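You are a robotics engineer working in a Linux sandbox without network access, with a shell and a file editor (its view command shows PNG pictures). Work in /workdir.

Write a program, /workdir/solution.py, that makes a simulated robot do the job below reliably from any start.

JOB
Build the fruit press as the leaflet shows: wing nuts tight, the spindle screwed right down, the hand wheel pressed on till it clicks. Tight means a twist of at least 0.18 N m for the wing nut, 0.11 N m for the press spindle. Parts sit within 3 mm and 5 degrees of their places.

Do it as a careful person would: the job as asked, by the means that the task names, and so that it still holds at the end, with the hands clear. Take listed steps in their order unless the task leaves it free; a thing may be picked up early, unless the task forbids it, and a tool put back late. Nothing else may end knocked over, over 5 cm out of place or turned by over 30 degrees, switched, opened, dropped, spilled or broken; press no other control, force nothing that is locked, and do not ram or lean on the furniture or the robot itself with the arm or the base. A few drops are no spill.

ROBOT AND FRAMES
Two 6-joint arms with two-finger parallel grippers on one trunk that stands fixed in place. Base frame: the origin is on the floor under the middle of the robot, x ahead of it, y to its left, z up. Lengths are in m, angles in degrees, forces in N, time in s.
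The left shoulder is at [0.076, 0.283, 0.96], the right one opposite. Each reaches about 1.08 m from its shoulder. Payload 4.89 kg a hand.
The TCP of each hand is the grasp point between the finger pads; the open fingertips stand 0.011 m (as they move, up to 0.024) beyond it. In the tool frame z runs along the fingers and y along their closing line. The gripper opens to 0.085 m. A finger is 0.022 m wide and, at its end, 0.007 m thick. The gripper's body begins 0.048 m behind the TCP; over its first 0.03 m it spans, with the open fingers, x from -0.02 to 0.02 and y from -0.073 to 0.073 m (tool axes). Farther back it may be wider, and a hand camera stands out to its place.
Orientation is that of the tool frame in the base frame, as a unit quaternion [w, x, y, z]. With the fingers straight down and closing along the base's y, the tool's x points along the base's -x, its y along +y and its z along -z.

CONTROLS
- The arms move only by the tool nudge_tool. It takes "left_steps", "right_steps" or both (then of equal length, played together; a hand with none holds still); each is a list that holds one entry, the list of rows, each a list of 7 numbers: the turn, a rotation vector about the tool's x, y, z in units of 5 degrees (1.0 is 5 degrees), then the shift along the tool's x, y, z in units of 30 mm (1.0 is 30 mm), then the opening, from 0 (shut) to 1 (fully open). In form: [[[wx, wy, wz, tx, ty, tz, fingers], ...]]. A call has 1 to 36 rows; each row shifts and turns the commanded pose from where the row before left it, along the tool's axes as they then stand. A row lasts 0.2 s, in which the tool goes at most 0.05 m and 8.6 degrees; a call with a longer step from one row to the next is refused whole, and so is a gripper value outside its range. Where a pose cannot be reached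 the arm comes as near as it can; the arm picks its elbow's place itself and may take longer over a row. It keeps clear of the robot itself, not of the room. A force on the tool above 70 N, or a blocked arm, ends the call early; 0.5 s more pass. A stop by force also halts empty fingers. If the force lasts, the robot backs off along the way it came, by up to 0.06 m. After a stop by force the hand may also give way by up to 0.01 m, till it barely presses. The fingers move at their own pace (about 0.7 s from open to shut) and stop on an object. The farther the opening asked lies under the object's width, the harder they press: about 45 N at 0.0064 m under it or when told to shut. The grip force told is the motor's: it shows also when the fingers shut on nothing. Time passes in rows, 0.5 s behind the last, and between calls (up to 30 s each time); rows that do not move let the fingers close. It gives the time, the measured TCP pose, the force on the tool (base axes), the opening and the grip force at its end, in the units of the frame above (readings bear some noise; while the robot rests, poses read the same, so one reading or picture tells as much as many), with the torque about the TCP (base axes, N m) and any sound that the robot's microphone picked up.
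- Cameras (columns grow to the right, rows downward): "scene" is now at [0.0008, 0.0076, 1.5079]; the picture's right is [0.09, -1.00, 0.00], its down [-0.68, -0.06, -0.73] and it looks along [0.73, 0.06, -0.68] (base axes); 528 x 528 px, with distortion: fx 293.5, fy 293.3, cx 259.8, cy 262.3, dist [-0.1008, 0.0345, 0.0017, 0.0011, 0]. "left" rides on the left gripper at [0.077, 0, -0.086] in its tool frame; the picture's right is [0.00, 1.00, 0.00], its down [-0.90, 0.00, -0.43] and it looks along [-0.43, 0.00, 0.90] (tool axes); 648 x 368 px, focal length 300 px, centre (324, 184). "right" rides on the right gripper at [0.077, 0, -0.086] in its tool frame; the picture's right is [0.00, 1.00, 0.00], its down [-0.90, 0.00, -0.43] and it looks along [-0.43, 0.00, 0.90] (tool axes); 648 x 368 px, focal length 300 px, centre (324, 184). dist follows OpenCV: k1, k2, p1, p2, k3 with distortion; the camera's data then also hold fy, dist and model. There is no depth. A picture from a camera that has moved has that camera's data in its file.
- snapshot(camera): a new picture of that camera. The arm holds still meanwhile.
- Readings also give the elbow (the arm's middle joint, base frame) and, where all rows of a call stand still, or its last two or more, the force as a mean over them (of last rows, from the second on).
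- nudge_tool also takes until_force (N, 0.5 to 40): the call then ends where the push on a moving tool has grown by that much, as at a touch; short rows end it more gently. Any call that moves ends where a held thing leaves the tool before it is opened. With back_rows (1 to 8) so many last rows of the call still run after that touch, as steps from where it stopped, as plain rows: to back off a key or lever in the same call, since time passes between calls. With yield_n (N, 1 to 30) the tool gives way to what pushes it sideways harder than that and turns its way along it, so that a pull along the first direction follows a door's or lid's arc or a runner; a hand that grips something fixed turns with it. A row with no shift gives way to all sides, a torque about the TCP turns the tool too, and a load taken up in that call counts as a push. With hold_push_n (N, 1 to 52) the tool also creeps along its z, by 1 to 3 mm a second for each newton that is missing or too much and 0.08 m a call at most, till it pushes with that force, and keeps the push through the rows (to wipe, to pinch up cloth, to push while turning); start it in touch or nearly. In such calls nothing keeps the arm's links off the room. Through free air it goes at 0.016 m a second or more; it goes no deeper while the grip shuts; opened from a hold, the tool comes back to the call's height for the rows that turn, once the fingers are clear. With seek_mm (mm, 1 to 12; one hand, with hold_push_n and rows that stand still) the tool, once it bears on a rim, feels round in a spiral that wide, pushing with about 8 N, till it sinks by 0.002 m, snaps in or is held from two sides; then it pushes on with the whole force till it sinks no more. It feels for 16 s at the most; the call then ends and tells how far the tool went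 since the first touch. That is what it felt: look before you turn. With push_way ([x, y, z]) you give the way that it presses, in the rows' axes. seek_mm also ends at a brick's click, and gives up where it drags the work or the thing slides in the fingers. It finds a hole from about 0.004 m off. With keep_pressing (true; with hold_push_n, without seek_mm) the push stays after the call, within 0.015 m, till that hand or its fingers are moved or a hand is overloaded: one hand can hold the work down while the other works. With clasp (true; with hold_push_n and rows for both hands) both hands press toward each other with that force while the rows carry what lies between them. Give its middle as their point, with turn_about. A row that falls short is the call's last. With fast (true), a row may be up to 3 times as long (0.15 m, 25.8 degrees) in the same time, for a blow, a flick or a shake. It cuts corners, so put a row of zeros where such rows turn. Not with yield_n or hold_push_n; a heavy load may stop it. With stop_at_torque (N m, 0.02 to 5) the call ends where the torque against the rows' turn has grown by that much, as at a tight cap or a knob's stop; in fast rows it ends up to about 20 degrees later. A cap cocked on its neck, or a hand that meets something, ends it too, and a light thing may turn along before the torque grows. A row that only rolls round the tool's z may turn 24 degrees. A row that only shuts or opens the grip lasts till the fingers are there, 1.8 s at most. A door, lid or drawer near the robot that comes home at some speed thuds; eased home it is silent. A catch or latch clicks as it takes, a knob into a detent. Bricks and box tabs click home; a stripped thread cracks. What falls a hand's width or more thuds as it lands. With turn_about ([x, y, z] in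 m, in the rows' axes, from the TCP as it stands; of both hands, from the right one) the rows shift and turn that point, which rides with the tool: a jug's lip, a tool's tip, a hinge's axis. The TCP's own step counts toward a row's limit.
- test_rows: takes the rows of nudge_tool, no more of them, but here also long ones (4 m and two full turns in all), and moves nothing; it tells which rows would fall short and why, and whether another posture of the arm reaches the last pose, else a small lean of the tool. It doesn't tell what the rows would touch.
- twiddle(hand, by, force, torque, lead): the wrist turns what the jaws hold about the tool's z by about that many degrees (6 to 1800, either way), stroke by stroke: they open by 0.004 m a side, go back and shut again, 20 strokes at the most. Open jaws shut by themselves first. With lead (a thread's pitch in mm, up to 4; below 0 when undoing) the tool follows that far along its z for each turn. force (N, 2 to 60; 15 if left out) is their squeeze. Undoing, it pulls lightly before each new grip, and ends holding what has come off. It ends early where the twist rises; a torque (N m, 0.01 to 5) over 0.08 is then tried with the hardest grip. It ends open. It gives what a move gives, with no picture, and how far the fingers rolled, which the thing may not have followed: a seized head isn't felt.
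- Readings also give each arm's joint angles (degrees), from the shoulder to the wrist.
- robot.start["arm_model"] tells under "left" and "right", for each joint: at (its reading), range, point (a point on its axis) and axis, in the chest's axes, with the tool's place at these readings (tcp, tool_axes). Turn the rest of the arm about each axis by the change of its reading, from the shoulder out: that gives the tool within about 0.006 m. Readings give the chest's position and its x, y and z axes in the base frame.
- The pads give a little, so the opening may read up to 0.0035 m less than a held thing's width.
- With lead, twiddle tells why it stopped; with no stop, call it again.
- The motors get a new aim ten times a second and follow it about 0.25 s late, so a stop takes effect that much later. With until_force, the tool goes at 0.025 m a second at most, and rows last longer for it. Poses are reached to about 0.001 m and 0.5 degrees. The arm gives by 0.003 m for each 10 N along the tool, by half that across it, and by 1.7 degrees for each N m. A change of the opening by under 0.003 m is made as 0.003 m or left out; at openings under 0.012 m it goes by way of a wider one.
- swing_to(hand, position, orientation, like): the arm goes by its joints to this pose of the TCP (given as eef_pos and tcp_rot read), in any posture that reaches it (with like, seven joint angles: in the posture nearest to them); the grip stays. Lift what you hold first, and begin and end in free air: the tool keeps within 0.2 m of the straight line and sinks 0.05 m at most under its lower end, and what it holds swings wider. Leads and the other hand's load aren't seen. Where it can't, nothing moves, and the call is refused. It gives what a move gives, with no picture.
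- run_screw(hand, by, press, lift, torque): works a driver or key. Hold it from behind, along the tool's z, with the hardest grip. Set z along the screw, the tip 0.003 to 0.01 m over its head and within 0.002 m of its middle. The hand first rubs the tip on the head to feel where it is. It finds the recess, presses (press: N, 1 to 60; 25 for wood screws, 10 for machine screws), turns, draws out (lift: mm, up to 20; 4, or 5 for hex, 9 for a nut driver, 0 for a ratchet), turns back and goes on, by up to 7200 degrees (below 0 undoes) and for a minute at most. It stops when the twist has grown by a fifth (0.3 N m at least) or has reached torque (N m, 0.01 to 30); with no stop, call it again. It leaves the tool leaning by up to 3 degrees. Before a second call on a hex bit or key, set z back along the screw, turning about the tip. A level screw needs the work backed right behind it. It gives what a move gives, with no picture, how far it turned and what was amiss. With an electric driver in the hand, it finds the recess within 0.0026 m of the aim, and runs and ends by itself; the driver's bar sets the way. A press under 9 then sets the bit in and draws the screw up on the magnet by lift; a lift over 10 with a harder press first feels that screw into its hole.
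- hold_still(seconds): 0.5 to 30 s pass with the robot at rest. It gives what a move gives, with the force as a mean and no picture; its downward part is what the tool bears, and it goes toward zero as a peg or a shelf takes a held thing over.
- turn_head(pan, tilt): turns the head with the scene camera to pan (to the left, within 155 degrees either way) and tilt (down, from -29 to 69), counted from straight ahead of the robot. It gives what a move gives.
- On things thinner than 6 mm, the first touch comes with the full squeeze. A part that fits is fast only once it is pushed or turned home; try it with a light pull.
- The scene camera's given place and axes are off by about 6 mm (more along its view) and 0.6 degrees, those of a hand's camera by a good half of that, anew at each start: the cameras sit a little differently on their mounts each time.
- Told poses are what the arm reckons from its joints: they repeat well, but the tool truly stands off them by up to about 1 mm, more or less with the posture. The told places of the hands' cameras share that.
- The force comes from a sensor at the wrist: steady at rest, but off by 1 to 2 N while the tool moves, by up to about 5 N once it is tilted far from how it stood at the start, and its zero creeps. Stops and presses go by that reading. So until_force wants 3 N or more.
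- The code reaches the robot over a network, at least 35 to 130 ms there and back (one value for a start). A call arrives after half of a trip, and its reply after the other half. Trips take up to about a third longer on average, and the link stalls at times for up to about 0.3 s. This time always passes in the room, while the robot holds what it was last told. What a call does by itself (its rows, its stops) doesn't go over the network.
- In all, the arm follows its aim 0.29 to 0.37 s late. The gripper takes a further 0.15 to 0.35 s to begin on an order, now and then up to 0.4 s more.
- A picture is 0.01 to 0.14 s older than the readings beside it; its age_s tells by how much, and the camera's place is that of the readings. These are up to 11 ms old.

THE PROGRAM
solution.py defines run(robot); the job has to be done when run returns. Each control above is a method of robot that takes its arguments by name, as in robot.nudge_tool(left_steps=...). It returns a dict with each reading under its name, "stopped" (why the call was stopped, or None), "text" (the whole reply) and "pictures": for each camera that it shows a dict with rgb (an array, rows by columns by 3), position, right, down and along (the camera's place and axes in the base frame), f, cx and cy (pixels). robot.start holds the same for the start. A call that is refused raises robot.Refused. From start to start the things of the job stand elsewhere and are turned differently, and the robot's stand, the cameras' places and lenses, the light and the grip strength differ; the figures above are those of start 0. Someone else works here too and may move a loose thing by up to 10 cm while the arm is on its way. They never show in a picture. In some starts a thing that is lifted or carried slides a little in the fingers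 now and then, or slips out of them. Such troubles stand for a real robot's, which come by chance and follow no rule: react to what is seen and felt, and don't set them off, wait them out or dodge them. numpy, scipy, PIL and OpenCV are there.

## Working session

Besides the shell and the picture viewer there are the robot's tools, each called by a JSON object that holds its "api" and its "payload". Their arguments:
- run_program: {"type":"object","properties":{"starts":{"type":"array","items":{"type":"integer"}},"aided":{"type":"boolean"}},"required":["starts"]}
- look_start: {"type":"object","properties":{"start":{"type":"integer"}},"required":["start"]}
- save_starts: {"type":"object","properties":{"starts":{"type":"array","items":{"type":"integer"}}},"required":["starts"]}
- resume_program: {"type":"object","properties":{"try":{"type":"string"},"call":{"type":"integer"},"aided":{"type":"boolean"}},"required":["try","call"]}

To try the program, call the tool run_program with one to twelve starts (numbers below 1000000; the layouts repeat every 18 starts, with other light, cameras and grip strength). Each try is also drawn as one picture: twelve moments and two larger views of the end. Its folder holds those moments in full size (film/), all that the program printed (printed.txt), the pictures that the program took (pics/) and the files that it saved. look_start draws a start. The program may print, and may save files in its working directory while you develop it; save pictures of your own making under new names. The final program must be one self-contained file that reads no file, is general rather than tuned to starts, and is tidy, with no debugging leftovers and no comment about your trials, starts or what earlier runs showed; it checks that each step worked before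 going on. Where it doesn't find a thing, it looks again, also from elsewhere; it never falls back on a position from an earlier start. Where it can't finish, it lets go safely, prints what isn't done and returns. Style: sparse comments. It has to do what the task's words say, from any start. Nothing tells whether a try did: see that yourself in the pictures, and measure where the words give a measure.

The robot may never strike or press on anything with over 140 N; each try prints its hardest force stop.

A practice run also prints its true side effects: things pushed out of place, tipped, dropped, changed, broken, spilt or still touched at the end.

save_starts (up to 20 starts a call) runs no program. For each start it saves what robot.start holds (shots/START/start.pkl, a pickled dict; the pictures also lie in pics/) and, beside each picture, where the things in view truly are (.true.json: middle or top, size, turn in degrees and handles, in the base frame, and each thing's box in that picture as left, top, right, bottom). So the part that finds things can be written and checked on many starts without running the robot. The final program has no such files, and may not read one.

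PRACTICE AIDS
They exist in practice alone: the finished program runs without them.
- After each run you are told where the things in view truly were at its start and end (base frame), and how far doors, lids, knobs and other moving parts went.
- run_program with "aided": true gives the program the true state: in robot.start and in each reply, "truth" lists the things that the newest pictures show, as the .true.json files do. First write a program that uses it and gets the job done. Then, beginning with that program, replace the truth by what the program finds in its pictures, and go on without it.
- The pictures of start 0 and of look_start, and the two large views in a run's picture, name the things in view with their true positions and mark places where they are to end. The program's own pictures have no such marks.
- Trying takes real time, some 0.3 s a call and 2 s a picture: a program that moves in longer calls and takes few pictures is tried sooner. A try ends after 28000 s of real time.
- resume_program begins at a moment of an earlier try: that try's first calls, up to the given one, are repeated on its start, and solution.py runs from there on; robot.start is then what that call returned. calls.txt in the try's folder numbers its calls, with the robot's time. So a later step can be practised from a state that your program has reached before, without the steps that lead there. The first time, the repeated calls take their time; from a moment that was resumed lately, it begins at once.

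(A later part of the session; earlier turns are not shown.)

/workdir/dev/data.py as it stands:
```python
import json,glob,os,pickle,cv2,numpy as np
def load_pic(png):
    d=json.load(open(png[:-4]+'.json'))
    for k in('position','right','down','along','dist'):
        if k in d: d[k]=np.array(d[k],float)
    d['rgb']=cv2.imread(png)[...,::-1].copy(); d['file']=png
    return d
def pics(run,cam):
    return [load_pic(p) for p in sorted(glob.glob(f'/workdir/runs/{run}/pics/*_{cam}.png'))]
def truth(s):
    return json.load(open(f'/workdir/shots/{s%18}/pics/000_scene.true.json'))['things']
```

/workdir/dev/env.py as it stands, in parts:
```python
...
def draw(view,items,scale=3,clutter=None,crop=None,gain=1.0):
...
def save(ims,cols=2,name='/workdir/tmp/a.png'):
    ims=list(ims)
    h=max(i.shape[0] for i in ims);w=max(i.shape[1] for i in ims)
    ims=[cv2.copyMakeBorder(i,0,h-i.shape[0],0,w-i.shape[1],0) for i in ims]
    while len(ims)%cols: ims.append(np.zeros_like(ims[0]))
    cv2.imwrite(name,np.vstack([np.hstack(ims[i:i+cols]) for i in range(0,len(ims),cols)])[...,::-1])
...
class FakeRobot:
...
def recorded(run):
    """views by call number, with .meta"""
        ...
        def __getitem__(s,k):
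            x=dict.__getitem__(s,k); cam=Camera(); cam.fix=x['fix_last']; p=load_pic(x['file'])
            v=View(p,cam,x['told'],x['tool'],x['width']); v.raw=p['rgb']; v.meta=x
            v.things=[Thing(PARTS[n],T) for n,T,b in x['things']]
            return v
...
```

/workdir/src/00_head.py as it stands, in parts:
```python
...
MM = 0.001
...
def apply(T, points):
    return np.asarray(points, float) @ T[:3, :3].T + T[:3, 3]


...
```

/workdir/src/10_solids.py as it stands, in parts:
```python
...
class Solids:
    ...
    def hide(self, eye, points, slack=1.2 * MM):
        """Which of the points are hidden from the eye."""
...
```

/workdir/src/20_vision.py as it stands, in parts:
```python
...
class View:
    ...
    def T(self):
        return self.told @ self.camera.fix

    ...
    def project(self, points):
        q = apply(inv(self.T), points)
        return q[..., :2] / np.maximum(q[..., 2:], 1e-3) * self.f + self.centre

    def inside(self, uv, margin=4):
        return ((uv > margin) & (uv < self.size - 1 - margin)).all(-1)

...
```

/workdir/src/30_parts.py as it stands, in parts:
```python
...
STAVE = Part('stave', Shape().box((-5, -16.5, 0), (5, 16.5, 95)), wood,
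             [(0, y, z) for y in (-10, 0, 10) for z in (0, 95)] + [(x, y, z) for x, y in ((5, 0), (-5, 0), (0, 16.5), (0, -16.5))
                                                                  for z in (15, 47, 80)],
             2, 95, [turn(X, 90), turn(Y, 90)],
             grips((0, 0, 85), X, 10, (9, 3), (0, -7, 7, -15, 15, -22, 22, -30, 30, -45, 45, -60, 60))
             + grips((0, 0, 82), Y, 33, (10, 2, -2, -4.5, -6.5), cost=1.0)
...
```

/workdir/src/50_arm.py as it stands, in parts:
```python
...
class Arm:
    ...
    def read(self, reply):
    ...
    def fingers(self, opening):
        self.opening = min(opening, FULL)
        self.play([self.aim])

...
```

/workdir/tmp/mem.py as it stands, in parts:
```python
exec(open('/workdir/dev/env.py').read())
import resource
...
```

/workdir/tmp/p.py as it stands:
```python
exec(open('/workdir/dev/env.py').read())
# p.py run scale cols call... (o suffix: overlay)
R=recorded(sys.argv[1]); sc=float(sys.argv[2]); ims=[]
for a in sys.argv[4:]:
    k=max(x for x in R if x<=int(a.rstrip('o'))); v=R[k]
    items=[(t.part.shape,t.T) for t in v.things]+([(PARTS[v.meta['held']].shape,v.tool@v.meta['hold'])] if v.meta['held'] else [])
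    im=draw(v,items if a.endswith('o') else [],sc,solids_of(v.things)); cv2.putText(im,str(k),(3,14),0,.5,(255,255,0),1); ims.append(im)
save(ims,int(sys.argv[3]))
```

View /workdir/runs/022_start12/film.png

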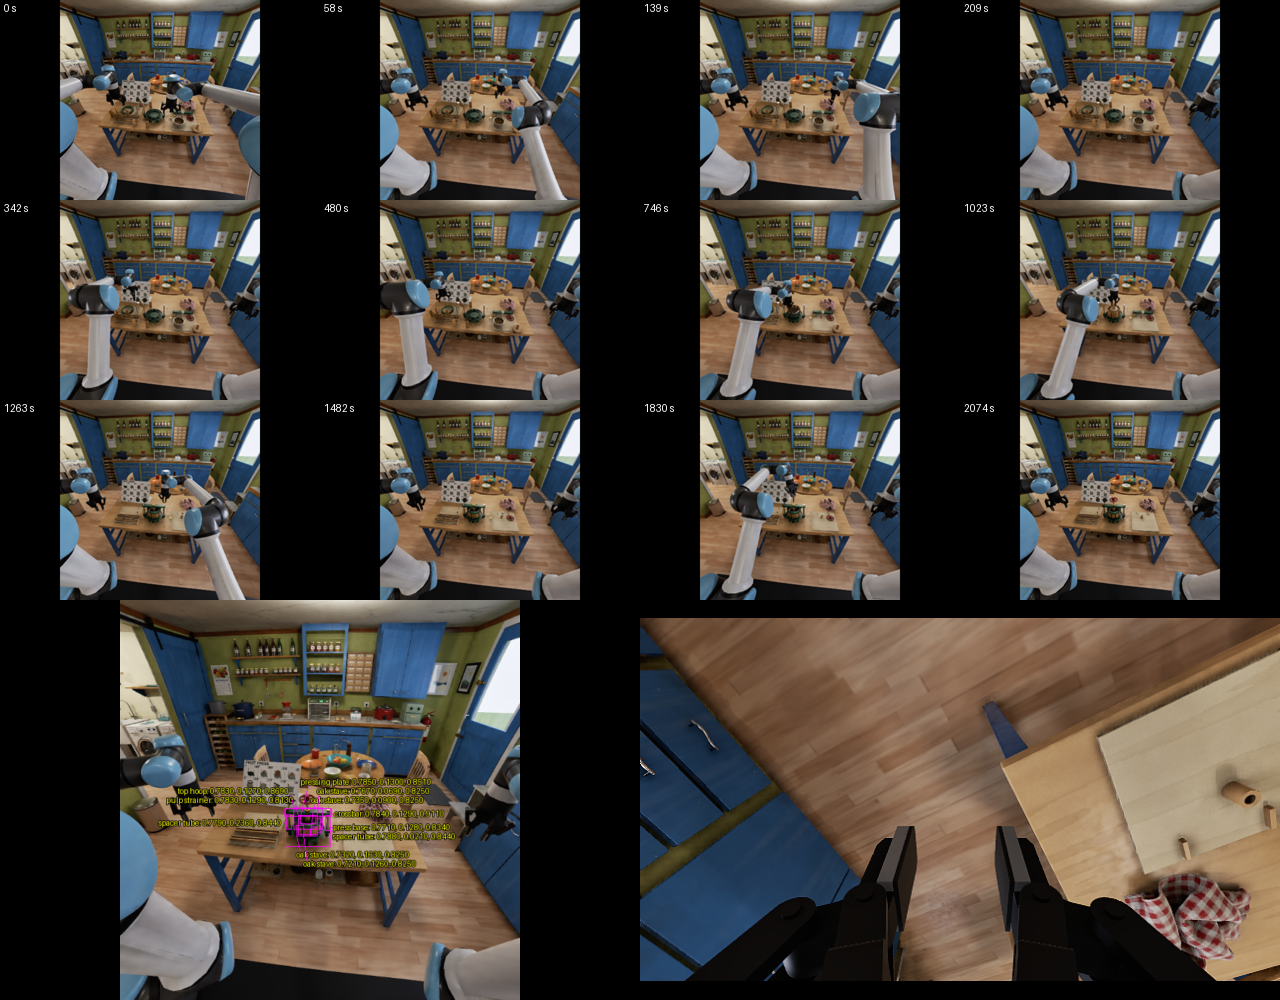

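```bash
cd /workdir; awk '$1>=1440 && $1<=1720' runs/022_start12/log.txt | cut -c1-190 | grep -v "found\|trim" | head -60
```

```text
1456 #602   refit wing nut 0.53 0.63 | 0.70 0.79 [0.94 1.3  0.06] [-0.01  0.   -0.02] [ 1.48  1.63 -0.01] [-0.    0.02  0.67]
1460 #604   refit wing nut 0.66 0.66 | 0.82 0.82 [ 0.08  0.05 -0.01] [ 0.01  0.   -0.08] [ 0.13  0.15 -0.09] [ 0.29 -0.   -0.2 ]
1467 #607   shut 4.0 [-0.1  0.  -0.1] [-0.01 -0.02  0.01] [ 0.26 -0.34  0.6 ] [ 0.01 -0.15  0.19]
1467 #607 TROUBLE Mishap('the wing nut was not gripped')
1558 #644   confirm hand wheel [792.9 -278.5 751.1] y0.1 t0.2 0.69
1575 #652   confirm spindle [792.1 -184.6 750.8] y-0.0 t0.7 0.56
1592 #660   confirm wing nut [782.2 -58.9 739.8] y0.7 t1.6 0.54
1592 #660 plan wing nut  left 1.90 w18 0 [781.6 -59.6 775.2] y-179.3 t1.6 -> [777.6 236.7 958.0] y-177.3 t0.0
1609 #664   refit wing nut 0.64 0.65 | 0.81 0.82 [ 0.19 -0.17  0.  ] [-0.    0.   -0.04] [ 0.31 -0.26 -0.04] [-0.11  0.06 -0.72]
1613 #666   refit wing nut 0.62 0.64 | 0.81 0.82 [ 0.06 -0.25 -0.01] [-0.    0.   -0.01] [ 0.12 -0.3  -0.1 ] [-0.18  0.16 -0.91]
1620 #669    resync left [-0.36 -0.14  0.71] [0.15 0.05 0.4 ] stopped in row 1 (left hand): the force on the tool passed its limit at 70 N (the readings are  [-4.1 -1.6 10.4]
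1620 #669   shut 15.2 [-3.4  0.  10.6] [-0.38  0.13 -0.04] [-0.36 -0.14  0.71] [0.15 0.05 0.4 ]
1620 #669   relax [-3.4  0.   0. ] -0.04
1625 #671   lifted 4.0 False [ 1.1  0.3 -1. ] [-0.04  0.14 -0.03]
1633 #672 TROUBLE Mishap('the wing nut slipped out of the fingers')
1637 #675   base 0.54 0.54 n193 [ 0.06  0.14 -0.  ] [ 0.   -0.   -0.06] [ 0.06  0.15 -0.  ] [ 0.   -0.   -0.13]
1637 #675   locate wing nut 0.69 0.70 | 0.84 0.83 n126 [-0.11  0.13 -0.05] [-0.07  0.06  0.23] [-0.12 -0.11 -0.4 ] [-1.57  0.93 -0.42] no truth
1640 #677   base 0.53 0.53 n217 [ 0.14  0.   -0.  ] [ 0.   -0.    0.09] [ 0.16  0.01 -0.  ] [ 0.   -0.    0.17]
1640 #677   sight [778.8 236.5 922.7] y-177.8 t0.0 0.62 0 [ 0.22 -0.56 -0.3 ] [0. 0. 0.]
1648 #681   stroke -6 115 0.03 False [-0.2 -1.7 -0.6]
1649 #683   base 0.70 0.70 n231 [-0.33  0.35 -0.02] [-0.   -0.   -0.29] [-0.37  0.39 -0.01] [-0.   -0.   -0.41]
1649 #683   sight [778.9 237.0 922.6] y101.6 t0.0 0.64 0 [ 0.17 -0.5  -0.01] [0. 0. 0.]
1660 #687   stroke -106 115 0.00 False [-0.6 -1.4 -0.4]
1661 #689   base 0.72 0.72 n232 [-0.02 -0.04 -0.01] [-0.   -0.   -0.12] [-0.03 -0.04 -0.01] [-0.   -0.   -0.15]
1661 #689   sight [779.0 237.0 922.0] y101.6 t0.0 0.66 0 [ 0.01 -0.47 -0.61] [0. 0. 0.]
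1672 #693   stroke -105 115 0.03 False [ 0.6 -0.5 -0.7]
1673 #695   base 0.71 0.71 n232 [ 0.21 -0.15 -0.  ] [-0.   -0.    0.04] [ 0.22 -0.16 -0.01] [-0.   -0.    0.06]
1673 #695   sight [779.1 236.8 921.6] y101.9 t0.0 0.66 0 [-0.02 -0.51 -0.44] [0. 0. 0.]
1683 #699   stroke -106 115 0.02 False [-0.1 -0.6 -0.3]
1685 #701   base 0.72 0.72 n232 [-0.06  0.03 -0.  ] [-0.   -0.    0.01] [-0.06  0.03 -0.  ] [-0.   -0.    0.01]
1685 #701   sight [779.1 236.9 921.1] y102.1 t0.0 0.65 0 [ 0.05 -0.4  -0.41] [0. 0. 0.]
1695 #705   stroke -106 115 0.04 False [ 0.2 -0.8 -0.7]
1697 #707   base 0.70 0.70 n233 [ 0.13 -0.05 -0.01] [-0.   -0.   -0.02] [ 0.13 -0.05 -0.01] [-0.   -0.   -0.03]
1697 #707   sight [779.3 236.8 920.2] y102.3 t0.0 0.66 0 [ 0.08 -0.49 -0.97] [0. 0. 0.]
1707 #711   stroke -106 115 0.03 False [-0.1 -0.9 -1.4]
1709 #713   base 0.69 0.69 n233 [ 0.01  0.03 -0.  ] [-0.   -0.    0.03] [ 0.01  0.03 -0.01] [-0.   -0.    0.04]
1709 #713   sight [779.2 236.8 919.7] y100.8 t0.0 0.64 0 [ 0.07 -0.55 -0.44] [0. 0. 0.]
1719 #717   stroke -105 115 0.02 False [-0.5 -1.   0. ]
```

```bash
cd /workdir; grep -n "force" runs/022_start12/calls.txt | grep -i "stop" | head -5 | cut -c1-200; sed -n '605,608p' runs/022_start12/calls.txt | cut -c1-200; grep "70 N\|above" runs/022_start12/log.txt | cut -c1-200
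```

```text
605 1464.4 s nudge_tool
606 1465.5 s nudge_tool
607 1467.0 s nudge_tool
608 1468.1 s nudge_tool
1620 #669    resync left [-0.36 -0.14  0.71] [0.15 0.05 0.4 ] stopped in row 1 (left hand): the force on the tool passed its limit at 70 N (the readings are  [-4.1 -1.6 10.4]
1939 #791   twiddle ['stops so far: 1, the hardest at 70 N', 'fingers rolled: 1050.0', 'strokes: 7'] [ 0.3 -0.7 -1.2]
1984 #794   twiddle ['stops so far: 1, the hardest at 70 N', 'fingers rolled: 379.0', 'strokes: 5', 'stopped: the twist at the wrist rose to the torque asked for'] [ 0.  -1.4 -0.9]
2058 #821   push 30 {} [-2.4  0.1 28.7] ['stops so far: 1, the hardest at 70 N']
2062 #822   push 52 {} [-2.6  0.7 52.2] ['heard: snap', 'stops so far: 1, the hardest at 70 N']
```

```bash
cd /workdir; grep "plan wing\|found . wing" runs/022_start12/log.txt | cut -c1-200; grep -A8 "plan wing" runs/022_start12/log.txt | grep "shut\|lifted" | cut -c1-150; python tmp/p.py 022_start12 1 2 604o 666o 666 675o
```

```text
170 #66   found 0 wing nut [783.3 -58.1 739.1] y4.4 t1.0 0.39
201 #76   found 0 wing nut [815.4 -101.9 749.7] y89.4 t0.7 0.36
1238 #499 plan wing nut  right 0.35 w18 0 [814.5 -103.2 779.1] y91.3 t0.7 -> [790.5 20.8 951.9] y-161.8 t0.1
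1439 #598 plan wing nut  left 1.59 w18 0 [780.2 -60.9 776.0] y178.8 t0.4 -> [777.6 236.7 958.0] y-177.3 t0.0
1575 #652   found 0 wing nut [781.0 -59.9 740.2] y1.9 t1.2 0.35
1592 #660 plan wing nut  left 1.90 w18 0 [781.6 -59.6 775.2] y-179.3 t1.6 -> [777.6 236.7 958.0] y-177.3 t0.0
1254 #506   shut 18.0 [-0.1  0.2 -0.5] [-0.02  0.03  0.  ] [-0.79 -0.86  0.32] [ 0.22 -0.01  0.15]
1258 #507   lifted 18.0 False [ 0.4 -0.2 -1.6] [ 0.03  0.05 -0.03]
1467 #607   shut 4.0 [-0.1  0.  -0.1] [-0.01 -0.02  0.01] [ 0.26 -0.34  0.6 ] [ 0.01 -0.15  0.19]
1620 #669   shut 15.2 [-3.4  0.  10.6] [-0.38  0.13 -0.04] [-0.36 -0.14  0.71] [0.15 0.05 0.4 ]
1625 #671   lifted 4.0 False [ 1.1  0.3 -1. ] [-0.04  0.14 -0.03]
```

View /workdir/tmp/a.png

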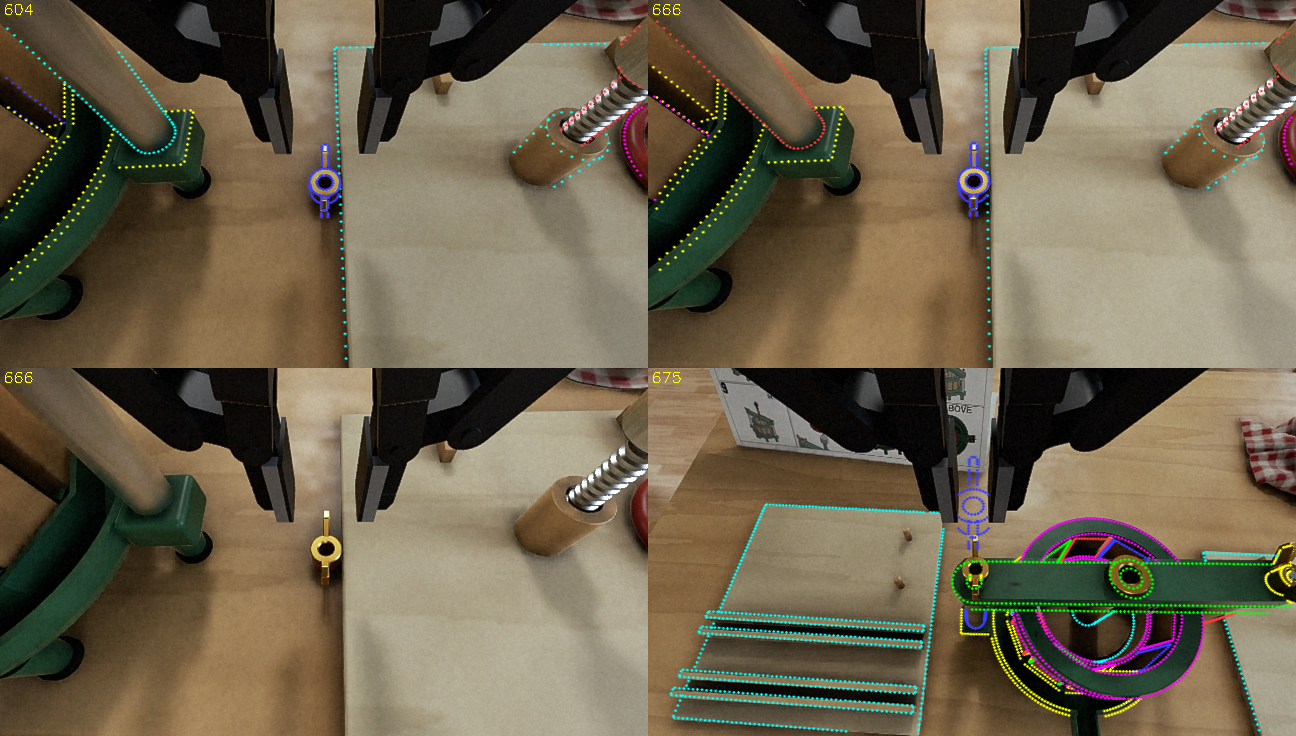

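```bash
cd /workdir; awk '$1>=425 && $1<=800' runs/022_start6/log.txt | cut -c1-175 | grep -v "trim\|resync\|  base \|true-est" | head -70
```

```text
427 #170   bring [-0.3  -0.54 -0.7 ] [-0.13 -0.09  0.28]
427 #171   hold 0.71 0.74 | 0.82 0.86 n116 [-0.11  0.01  0.14] [ 0.08 -0.   -0.16] [-0.55 -0.05  2.06] [ 0.11  1.09 -0.12]
430 #174   bring [-0.58  0.54 -0.26] [-0.05 -0.16  0.12]
437 #175   sink 23 8 True [-0.1 -0.4  0.5] [ 0.06 -0.05  0.02] z 37.6
441 #178 checkpoint 5 --------------------
441 #178 plan stave  left 0.03 w10 0 [670.7 550.8 840.2] y141.0 t0.1 -> [858.7 171.5 878.9] y162.8 t0.1
448 #180   refit stave 0.60 0.55 | 0.74 0.74 [ 0.25  0.25 -0.  ] [-0.02  0.01 -0.02] [ 0.25 -0.19 -0.05] [ 0.01 -0.1   1.04]
452 #182   refit stave 0.63 0.63 | 0.76 0.75 [ 0.15  0.09 -0.01] [ 0.02 -0.01 -0.05] [ 0.17  0.09 -0.11] [ 0.08  0.   -0.32]
459 #185   shut 10.0 [ 0.  -0.1  0. ] [0. 0. 0.] [ 0.24 -0.64  0.08] [ 0.12 -0.15 -0.3 ]
462 #186   lifted 10.0 False [ 0.1  0.6 -2.3] [-0.07  0.   -0.02]
468 #187   HEARD ['heard: thud']
468 #187 TROUBLE Mishap('the stave slipped out of the fingers')
520 #213   found 0 rack [849.5 425.0 739.2] y-0.0 t0.1 0.80
520 #213   found 0 hoop [907.6 470.1 749.3] y-0.0 t0.2 0.76
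520 #213   found 0 spacer tube [944.6 334.9 749.2] y-0.0 t0.2 0.64
520 #213   found 0 spacer tube [874.8 334.9 749.2] y-0.0 t0.1 0.64
520 #213   found 0 stave [657.7 413.2 740.2] y174.7 t0.1 0.71
520 #213   found 0 stave [1013.8 142.3 740.3] y1.2 t0.3 0.68
520 #213   found 0 stave [1010.7 355.2 739.4] y48.0 t0.1 0.60
520 #213   found 0 stave [971.1 243.1 739.9] y82.3 t0.2 0.56
520 #213   found 0 stave [833.5 596.4 739.0] y125.9 t0.3 0.53
520 #213   found 0 stave [1136.8 659.3 739.5] y126.1 t0.7 0.31
548 #221   confirm stave [1134.3 654.4 739.6] y120.6 t2.0 0.15
548 #221   found 0 stave [1151.1 605.5 740.2] y118.8 t0.9 0.30
563 #229   confirm stave [1150.3 604.1 740.2] y117.9 t1.3 0.16
563 #229   found 1 stave [1135.4 671.3 786.3] y126.4 t90.0 0.40
583 #237   confirm stave [1136.3 665.1 785.6] y131.8 t89.7 0.08
607 #249   found 1 stave [810.8 320.0 771.8] y-179.9 t89.9 0.53
625 #257   confirm stave [805.0 318.0 771.2] y179.9 t89.9 0.32
625 #257   found 1 stave [802.0 429.9 766.7] y-0.0 t89.9 0.39
640 #265   confirm stave [799.0 428.1 772.9] y0.1 t90.0 0.36
640 #265   found 2 stave [811.9 393.6 771.5] y-0.0 t89.7 0.60
662 #273   confirm stave [802.8 393.3 772.6] y0.1 t89.5 0.47
662 #273 plan stave  left 0.04 w10 0 [657.8 413.4 840.7] y-95.3 t0.1 -> [858.7 171.5 878.9] y162.8 t0.1
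665 #275   refit stave 0.37 0.38 | 0.48 0.47 [ 0.11 -0.15 -0.01] [ 0.   -0.    0.02] [0.47 1.15 0.  ] [ 0.07 -0.19  0.53]
665 #275   scattered 0.40 0.49 [ 0.09 -0.99  0.04] [-0.09 -0.05 -0.08]
669 #277   refit stave 0.42 0.41 | 0.51 0.51 [ 0.16 -0.21 -0.01] [ 0.01 -0.03  0.04] [-1.13  1.32  0.01] [ 0.1  -0.02  5.55]
669 #277   scattered 0.43 0.52 [ 0.2   1.42 -0.02] [ 0.18 -0.05  0.82]
676 #280   shut 10.0 [0.1 0.3 0. ] [-0.04 -0.01  0.  ] [0.11 0.81 0.72] [0.36 0.04 0.13]
680 #281   lifted 10.0 False [ 0.3  0.3 -1.2] [-0.03  0.04 -0.03]
684 #282   HEARD ['heard: thud']
684 #282 TROUBLE Mishap('the stave slipped out of the fingers')
734 #308   found 0 rack [849.4 425.0 739.3] y-0.0 t0.2 0.78
734 #308   found 0 hoop [907.6 470.1 749.2] y0.0 t0.1 0.77
734 #308   found 0 spacer tube [874.8 334.9 749.2] y-0.0 t0.0 0.64
734 #308   found 0 spacer tube [944.8 334.8 749.1] y-0.0 t0.2 0.62
734 #308   found 0 stave [1013.8 141.9 740.1] y1.8 t0.2 0.66
734 #308   found 0 stave [1010.7 355.1 739.3] y47.3 t0.2 0.64
734 #308   found 0 stave [970.9 243.2 739.9] y82.2 t0.4 0.55
734 #308   found 0 stave [833.8 596.7 738.9] y126.8 t0.1 0.52
734 #308   found 0 stave [712.8 345.9 750.6] y145.0 t0.2 0.49
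734 #308   found 0 stave [1137.5 595.7 750.3] y118.2 t0.5 0.29
761 #316   confirm stave [1137.2 597.0 749.9] y114.5 t0.3 0.24
761 #316   found 1 stave [1147.0 679.3 786.5] y126.5 t89.9 0.44
780 #324   confirm stave [1144.8 678.5 790.2] y121.7 t88.1 0.11
780 #324   found 1 stave [1062.7 622.5 756.9] y5.2 t88.7 0.38
797 #332   confirm stave [1061.1 626.1 761.3] y5.6 t89.9 0.37
797 #332 plan stave  left 0.02 w10 0 [713.0 346.2 851.1] y-125.0 t0.2 -> [858.7 171.5 878.9] y162.8 t0.1
```

```bash
cd /workdir; awk '$1>=1040' runs/022_start6/log.txt | cut -c1-150 | grep "confirm\|plan\|TROUBLE\|checkp\|shut" | awk '!/confirm/ || $NF>0.33' | head -50; python tmp/p.py 022_start6 1 2 197 199 209 211
```

```text
1059 #448 checkpoint 10 --------------------
1059 #448 plan stave stage left 4.94 w10 -30 [1066.8 533.5 774.2] y-76.0 t33.2 -> [730.4 243.6 832.7] y-120.0 t60.0
1071 #452 TROUBLE Mishap('the stave is not where it was')
1514 #630 plan stave  left 2.27 w10 0 [1066.7 627.9 837.7] y-166.6 t37.8 -> [778.1 118.8 877.1] y90.9 t30.0
1531 #637   shut 0.0 [ 0.  -0.2 -0.2] [0.03 0.   0.01] [-0.02  0.06 -0.36] [-0.24  0.15  0.03]
1531 #637 TROUBLE Mishap('the stave was not gripped')
1646 #687   confirm stave [1109.8 344.8 742.5] y-173.9 t89.8 0.43
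1646 #687 TROUBLE Mishap('no way to grip the stave was found')
2278 #943 TROUBLE Mishap('no stave was found')
2552 #1051   confirm stave [1100.1 439.1 746.8] y-165.0 t87.9 0.44
2552 #1051 TROUBLE Mishap('no way to grip the stave was found')
2691 #1110   confirm stave [1060.8 623.7 763.2] y5.8 t89.1 0.34
2818 #1167   confirm stave [1099.8 436.4 747.5] y-166.5 t88.0 0.41
```

View /workdir/tmp/a.png

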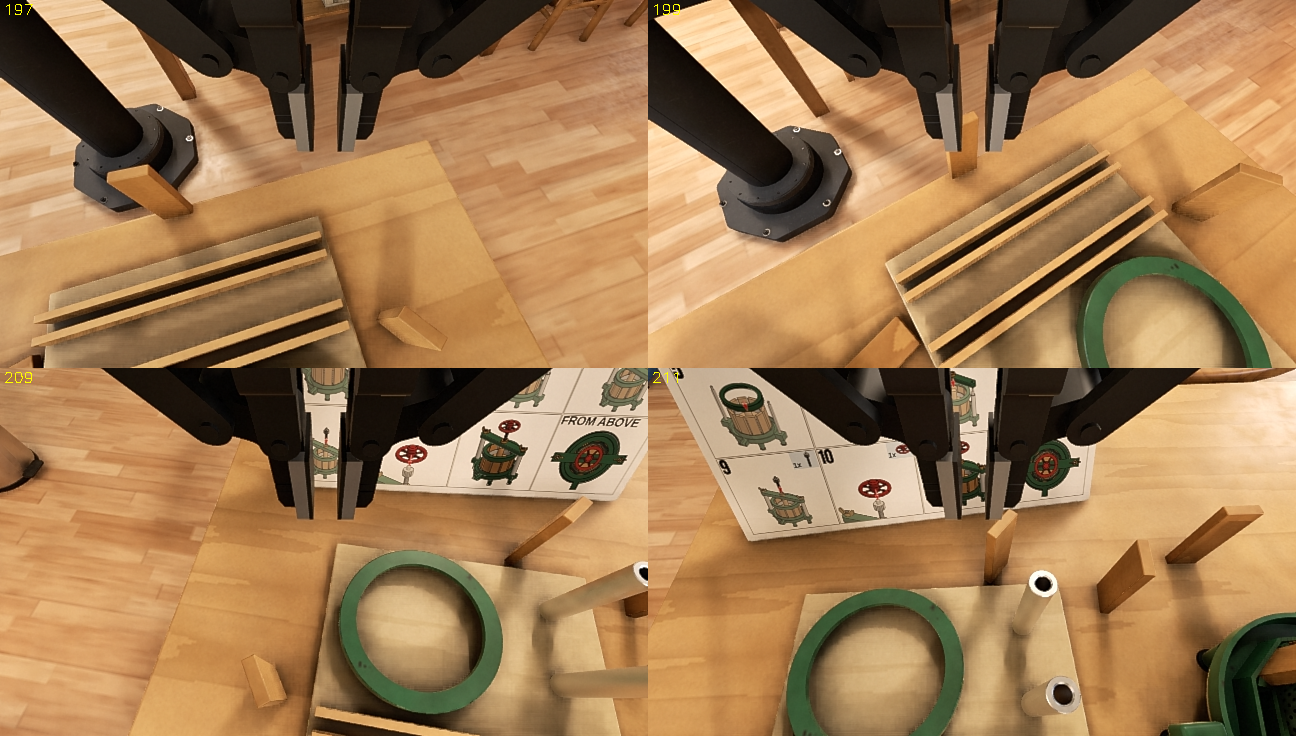

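```bash
cd /workdir; cat > tmp/w.py <<'E'
exec(open('/workdir/dev/env.py').read())
# w.py run x y z lo hi n half scale: crops of the n nearest views between calls lo..hi
R=recorded(sys.argv[1]); p=np.array([float(a) for a in sys.argv[2:5]])*MM; lo,hi,n,half=map(int,sys.argv[5:9]); sc=float(sys.argv[9]); V=[]
for k in R:
    if lo<=k<=hi:
        v=R[k]; v.k=k
        if v.inside(v.project(p),10) and not v.fingers.hide(v.T[:3,3],p[None])[0]: V.append(v)
V=sorted(V,key=lambda v:np.linalg.norm(v.T[:3,3]-p)); print([(v.k,round(float(np.linalg.norm(v.T[:3,3]-p)),2)) for v in V])
ims=[]
for v in V[:n]:
    im=draw(v,[],sc,crop=(p,half)); cv2.putText(im,str(v.k),(3,14),0,.5,(255,255,0),1); ims.append(im)
save(ims,4)
E
python tmp/w.py 022_start6 787 237 745 283 310 8 80 2
```

```text
[(296, 0.33), (298, 0.34), (300, 0.37), (288, 0.4)]
```

View /workdir/tmp/a.png

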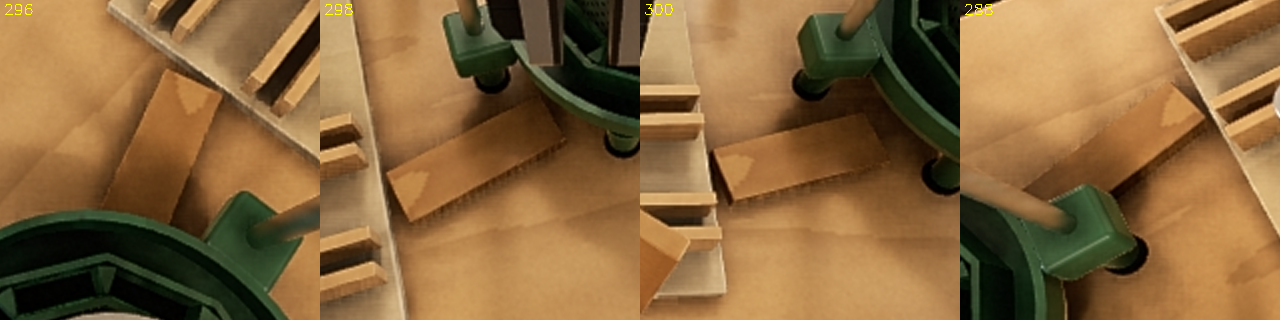

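```bash
cd /workdir; grep "wing nut" runs/022_start9/log.txt | cut -c1-110 | head -24; grep -A3 -B6 TROUBLE runs/022_start9/log.txt | head -10 | cut -c1-200; python - <<'E'
exec(open('/workdir/dev/env.py').read())
for s in range(18):
    print(s,[(np.round(t['centre'],3).tolist(),t['tilt']) for t in truth(s) if 'nut' in t['name']], [(np.round(t['centre'],3).tolist()) for t in truth(s) if 'base' in t['name']])
E
cat dev/data.py
```

```text
169 #66   found 0 wing nut [857.7 -121.1 750.8] y87.1 t1.6 0.47
1433 #578 plan wing nut  right 0.60 w18 0 [857.3 -117.8 779.9] y-93.1 t8.9 -> [837.8 0.7 951.3] y88.1 t10.1
1444 #581   refit wing nut 0.50 0.55 | 0.69 0.70 [ 0.06 -0.36 -0.01] [ 0.   -0.   -0.06] [ 0.12 -0.95 -0.01] [
1448 #583   refit wing nut 0.49 0.50 | 0.69 0.69 [-0.27 -0.51 -0.02] [ 0.01  0.01 -0.09] [-0.31 -0.67 -0.03] [
1485 #602   locate wing nut 0.50 0.54 | 0.65 0.72 n136 [0.04 0.13 0.02] [-0.01 -0.12 -1.  ] [0.75 0.35 3.53] [
1782 #738   found 1 wing nut [1056.9 303.2 759.6] y80.7 t61.0 0.32
1809 #746   confirm wing nut [1058.3 304.7 757.3] y77.4 t62.9 0.29
1809 #746   found 1 wing nut [801.1 510.1 755.3] y-96.0 t27.3 0.30
1827 #754   confirm wing nut [803.0 511.3 755.1] y-94.3 t22.7 0.23
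2028 #829 TROUBLE Mishap('no wing nut was found')
2481 #983 TROUBLE Mishap('no wing nut was found')
2940 #1137   found 0 wing nut [1113.2 609.5 749.8] y42.7 t0.1 0.31
2962 #1145   confirm wing nut [1115.4 611.0 747.4] y35.6 t1.1 0.19
2962 #1145 TROUBLE Mishap('no wing nut was found')
3406 #1298 TROUBLE Mishap('no wing nut was found')
3859 #1452   found 0 wing nut [1238.6 321.6 750.0] y155.9 t0.3 0.28
3881 #1460   confirm wing nut [1244.3 321.3 748.8] y145.5 t0.7 0.05
3881 #1460 TROUBLE Mishap('no wing nut was found')
821 #330   sink 12 14 True [-1.2  3.7  1.2] [ 0.16  0.04 -0.02] z 50.9
827 #332    resync left [-0.21  6.99 14.67] [-0.09  0.22  0.06]  [-8.4 22.8 29.1]
827 #333   hold 0.29 0.45 | 0.43 0.56 n88 [ 0.06 -0.5   0.  ] [ 0.13  0.03 -0.33] [-4.7  -0.48 -6.8 ] [ 0.18 -2.   -0.39]
827 #333    true-est [ 0.4 -7.3 15.2] tilt 33 vs 1.9
827 #333   base 0.66 0.66 n284 [-0.44 -0.13 -0.01] [-0.  0. -0.] [-0.44 -0.13 -0.  ] [-0.    0.   -0.01]
829 #334    resync left [ 1.19  8.9  34.56] [-1.51  0.89  0.1 ] stopped in row 4 (left hand): the force on the tool changed by as much as was asked; the comman [-2.1  7.5  3.5]
829 #334 TROUBLE Mishap('the stave met something above its place')
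838 #336    trim left [ 0.94 -3.7  -0.82] [-0.29 -0.23 -0.19]
838 #337   hold 0.22 0.28 | 0.33 0.43 n107 [ 0.01  0.2  -0.01] [0.04 0.01 0.26] [-19.34   0.15   1.72] [  0.04 -13.94   0.13]
838 #337    true-est [ 8.9  0.4 18.3] tilt 37 vs 0.3
0 [] [[0.836, 0.062, 0.834]]
1 [] [[0.76, 0.22, 0.834]]
2 [] [[0.825, 0.16, 0.834]]
3 [] [[0.777, 0.107, 0.834]]
4 [([0.789, 0.015, 0.76], 0)] [[0.75, 0.203, 0.834]]
5 [] [[0.812, 0.076, 0.834]]
6 [] [[0.828, 0.112, 0.834]]
7 [] [[0.803, 0.122, 0.834]]
8 [] [[0.81, 0.17, 0.834]]
9 [] [[0.829, 0.114, 0.834]]
10 [] [[0.824, 0.181, 0.834]]
11 [] [[0.76, 0.12, 0.834]]
12 [] [[0.771, 0.128, 0.834]]
13 [] [[0.821, 0.086, 0.834]]
14 [] [[0.81, 0.17, 0.834]]
15 [] [[0.808, 0.114, 0.834]]
16 [] [[0.774, 0.177, 0.834]]
17 [] [[0.759, 0.063, 0.834]]
import json,glob,os,pickle,cv2,numpy as np
def load_pic(png):
    d=json.load(open(png[:-4]+'.json'))
    for k in('position','right','down','along','dist'):
        if k in d: d[k]=np.array(d[k],float)
    d['rgb']=cv2.imread(png)[...,::-1].copy(); d['file']=png
    return d
def pics(run,cam):
    return [load_pic(p) for p in sorted(glob.glob(f'/workdir/runs/{run}/pics/*_{cam}.png'))]
def truth(s):
    return json.load(open(f'/workdir/shots/{s%18}/pics/000_scene.true.json'))['things']
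```

```bash
cd /workdir; python tmp/p.py 022_start9 1 2 56 58 60 62 64 66; awk '$1>=780 && $1<=900' runs/022_start9/log.txt | cut -c1-175 | grep -v "trim\|  base " | head -40
```

```text
782 #312   refit stave 0.48 0.51 | 0.60 0.61 [0.22 0.22 0.01] [-0.01  0.02 -0.01] [0.07 0.42 0.02] [0.09 0.24 0.29]
785 #314   refit stave 0.55 0.55 | 0.64 0.64 [ 0.09 -0.02 -0.  ] [ 0.02 -0.    0.01] [ 0.34  0.06 -0.03] [ 0.06 -0.12  0.29]
792 #317   shut 9.9 [-0.2 -0.1  0.1] [ 0.   -0.01  0.01] [-0.24 -0.54  0.33] [-0.04 -0.17 -0.02]
796 #318   lifted 9.9 False [0.4 0.3 0. ] [-0.05  0.07 -0.03]
806 #321   hold 0.57 0.76 | 0.74 0.88 n90 [ 0.46 -0.56 -0.13] [ 0.17  0.33 -0.07] [ 8.18 -0.14  7.68] [-0.12  5.63  0.05]
806 #321    true-est [-0.4 -2.2  5.5] tilt 0 vs 5.9
810 #324   bring [-0.06 -0.72 -0.27] [-0.36 -0.27 -0.04]
810 #325   hold 0.71 0.71 | 0.84 0.84 n79 [ 0.3  -0.22 -0.01] [0.11 0.2  0.05] [ 2.14 -0.17 -0.63] [0.08 1.11 0.1 ]
810 #325    true-est [ 0.3 -2.4  5.8] tilt 6 vs 0.9
812 #327   bring [-0.01 -0.33 -0.46] [-0.39 -0.04  0.1 ]
816 #328    resync left [-0.06  0.16 23.43] [ 0.55 -0.15 -0.49] stopped in row 16 (left hand): the force on the tool changed by as much as was asked; the comma [-1.3  3.3  1.7
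816 #328   sink 23 8 True [-1.3  3.3  1.7] [ 0.22  0.05 -0.05] z 51.0
819 #329    resync left [ 0.3   0.3  27.65] [-0.24  0.26  0.23] stopped in row 9 (left hand): the force on the tool changed by as much as was asked; the comman [-1.5  3.4  1.6
819 #329   sink 13 14 True [-1.5  3.4  1.6] [ 0.18 -0.01 -0.03] z 50.9
821 #330    resync left [-0.3   0.1  27.66] [-0.09 -0.26 -0.31] stopped in row 8 (left hand): the force on the tool changed by as much as was asked; the comman [-1.2  3.7  1.2
821 #330   sink 12 14 True [-1.2  3.7  1.2] [ 0.16  0.04 -0.02] z 50.9
827 #332    resync left [-0.21  6.99 14.67] [-0.09  0.22  0.06]  [-8.4 22.8 29.1]
827 #333   hold 0.29 0.45 | 0.43 0.56 n88 [ 0.06 -0.5   0.  ] [ 0.13  0.03 -0.33] [-4.7  -0.48 -6.8 ] [ 0.18 -2.   -0.39]
827 #333    true-est [ 0.4 -7.3 15.2] tilt 33 vs 1.9
829 #334    resync left [ 1.19  8.9  34.56] [-1.51  0.89  0.1 ] stopped in row 4 (left hand): the force on the tool changed by as much as was asked; the comman [-2.1  7.5  3.5
829 #334 TROUBLE Mishap('the stave met something above its place')
838 #337   hold 0.22 0.28 | 0.33 0.43 n107 [ 0.01  0.2  -0.01] [0.04 0.01 0.26] [-19.34   0.15   1.72] [  0.04 -13.94   0.13]
838 #337    true-est [ 8.9  0.4 18.3] tilt 37 vs 0.3
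844 #338    resync left [ 1.1 -0.4 18.4] [0. 0. 0.] stopped in row 28 (left hand): the force on the tool changed by as much as was asked; the comma [0.4 0.2 0.2]
844 #338   sink 60 3 True [0.4 0.2 0.2] [-0.02  0.01  0.01] z -18.8
896 #364   found 0 spacer tube [875.8 335.2 749.8] y-0.0 t0.5 0.61
896 #364   found 0 spacer tube [946.0 335.3 749.9] y-0.0 t0.7 0.46
896 #364   found 1 stave [1183.9 170.6 745.6] y-59.7 t89.7 0.37
```

View /workdir/tmp/a.png

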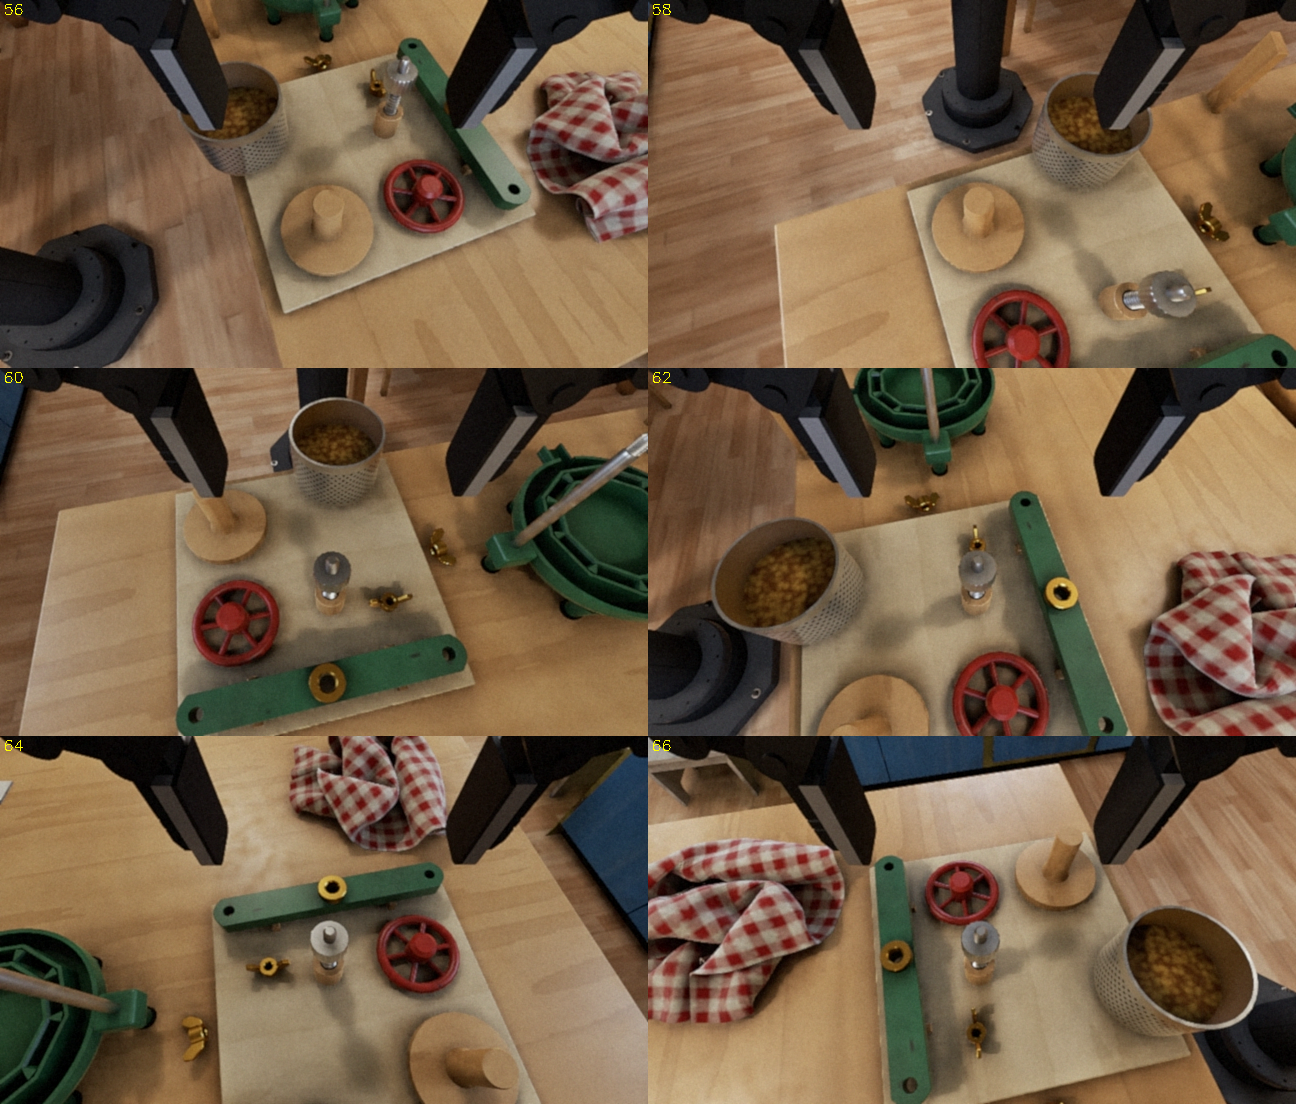

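```bash
cd /workdir; cat > tmp/h.py <<'E'
exec(open('/workdir/dev/env.py').read())
R=recorded('022_start9'); ims=[]
for k,j in ((321,321),(321,325),(325,325)):
    v=R[k]; H=dict.__getitem__(R,j)['hold']; T=v.tool@H
    p=apply(T,STAVE.middle)
    if k==j==321: ims.append(draw(v,[],4,crop=(p,50)))
    ims.append(draw(v,[(STAVE.shape,T)],4,crop=(p,50)))
    print(k,H.round(4))
save(ims,4)
E
python tmp/h.py | head -4; awk '$1>=760 && $1<=783' runs/022_start9/log.txt | grep plan; grep -h "  hold" runs/022_start*/log.txt | awk '{d=$8-$7; if (d>0.06) print}' | cut -c1-150 | head -30; grep -hc "  hold" runs/022_start*/log.txt
```

```text
321 [[ 0.      1.     -0.0031  0.0002]
 [ 1.     -0.      0.     -0.    ]
 [ 0.     -0.0031 -1.      0.1008]
 [ 0.      0.      0.      1.    ]]
774 #310 plan stave  left 0.06 w10 0 [710.7 596.1 840.0] y163.6 t0.2 -> [779.7 115.1 878.9] y87.9 t0.1
591 #229   hold 0.69 0.77 | 0.78 0.86 n106 [-0.39 -0.23 -0.26] [ 0.    0.1  -0.18] [-1.12 -0.27  2.28] [ 0.05  0.54 -0.18]
827 #328   hold 0.66 0.72 | 0.75 0.82 n116 [ 0.04  0.24 -0.13] [-0.18  0.22  0.07] [-0.6   0.32  2.13] [-0.21  0.67  0.02]
334 #133   hold 0.75 0.81 | 0.83 0.89 n115 [ 0.01 -0.02 -0.01] [0.02 0.03 0.03] [ 2.81 -0.02  1.48] [0.03 2.14 0.09]
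424 #169   hold 0.68 0.74 | 0.80 0.87 n116 [-0.59  0.    0.1 ] [-0.06 -0.28  0.07] [-1.13 -0.09  2.17] [0.06 0.86 0.01]
828 #345   hold 0.70 0.81 | 0.85 0.91 n107 [-0.03 -0.03  0.11] [ 0.06  0.07 -0.16] [-0.86 -0.05  2.76] [ 0.06  0.66 -0.14]
960 #401   hold 0.57 0.71 | 0.73 0.83 n56 [-0.06 -0.02  0.02] [ 0.01 -0.02 -0.06] [5.23 0.03 3.77] [-0.08  4.54 -0.  ]
964 #405   hold 0.65 0.78 | 0.77 0.88 n77 [-0.49 -0.04 -0.02] [-0.02 -0.3   0.04] [-6.99 -0.07  0.27] [ 0.01 -3.82  0.06]
1006 #422   hold 0.62 0.78 | 0.79 0.89 n118 [-0.72 -0.3  -0.09] [ 0.3   0.07 -0.28] [-0.9  -0.24  1.85] [ 0.14  1.57 -0.1 ]
1042 #438   hold 0.59 0.81 | 0.67 0.91 n107 [-0.06 -0.12  0.06] [ 0.2  -0.03 -0.01] [-0.3  -0.1   7.33] [ 0.16  0.82 -0.04]
352 #129   hold 0.66 0.78 | 0.82 0.91 n116 [ 0.09 -0.04  0.25] [-0.04 -0.27 -0.13] [6.26 0.09 4.96] [-0.17  4.71  0.05]
495 #189   hold 0.67 0.70 | 0.79 0.87 n106 [0.04 0.08 0.02] [-0.09  0.02 -0.04] [-0.63  0.02  2.75] [-0.09  0.34  0.04]
624 #240   hold 0.70 0.72 | 0.78 0.87 n108 [-0.37 -0.29  0.11] [ 0.04 -0.29 -0.1 ] [-0.64 -0.26  1.41] [ 0.02  0.47 -0.08]
628 #243   hold 0.69 0.71 | 0.78 0.85 n108 [-0.13  0.1   0.03] [-0.08 -0.11  0.04] [-0.42  0.08  1.28] [-0.1   0.63  0.12]
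715 #279   hold 0.66 0.77 | 0.74 0.87 n39 [ 0.02 -0.17  0.03] [-0.02  0.03 -0.04] [-0.58 -0.24  1.62] [-0.03  0.62 -0.04]
806 #321   hold 0.57 0.76 | 0.74 0.88 n90 [ 0.46 -0.56 -0.13] [ 0.17  0.33 -0.07] [ 8.18 -0.14  7.68] [-0.12  5.63  0.05]
827 #333   hold 0.29 0.45 | 0.43 0.56 n88 [ 0.06 -0.5   0.  ] [ 0.13  0.03 -0.33] [-4.7  -0.48 -6.8 ] [ 0.18 -2.   -0.39]
838 #337   hold 0.22 0.28 | 0.33 0.43 n107 [ 0.01  0.2  -0.01] [0.04 0.01 0.26] [-19.34   0.15   1.72] [  0.04 -13.94   0.13]
1160 #464   hold 0.45 0.64 | 0.59 0.70 n137 [-0.11 -0.11  0.82] [0.15 0.53 0.15] [-0.72 -0.26  2.63] [ 0.05 -0.54  0.05]
38
21
0
39
```

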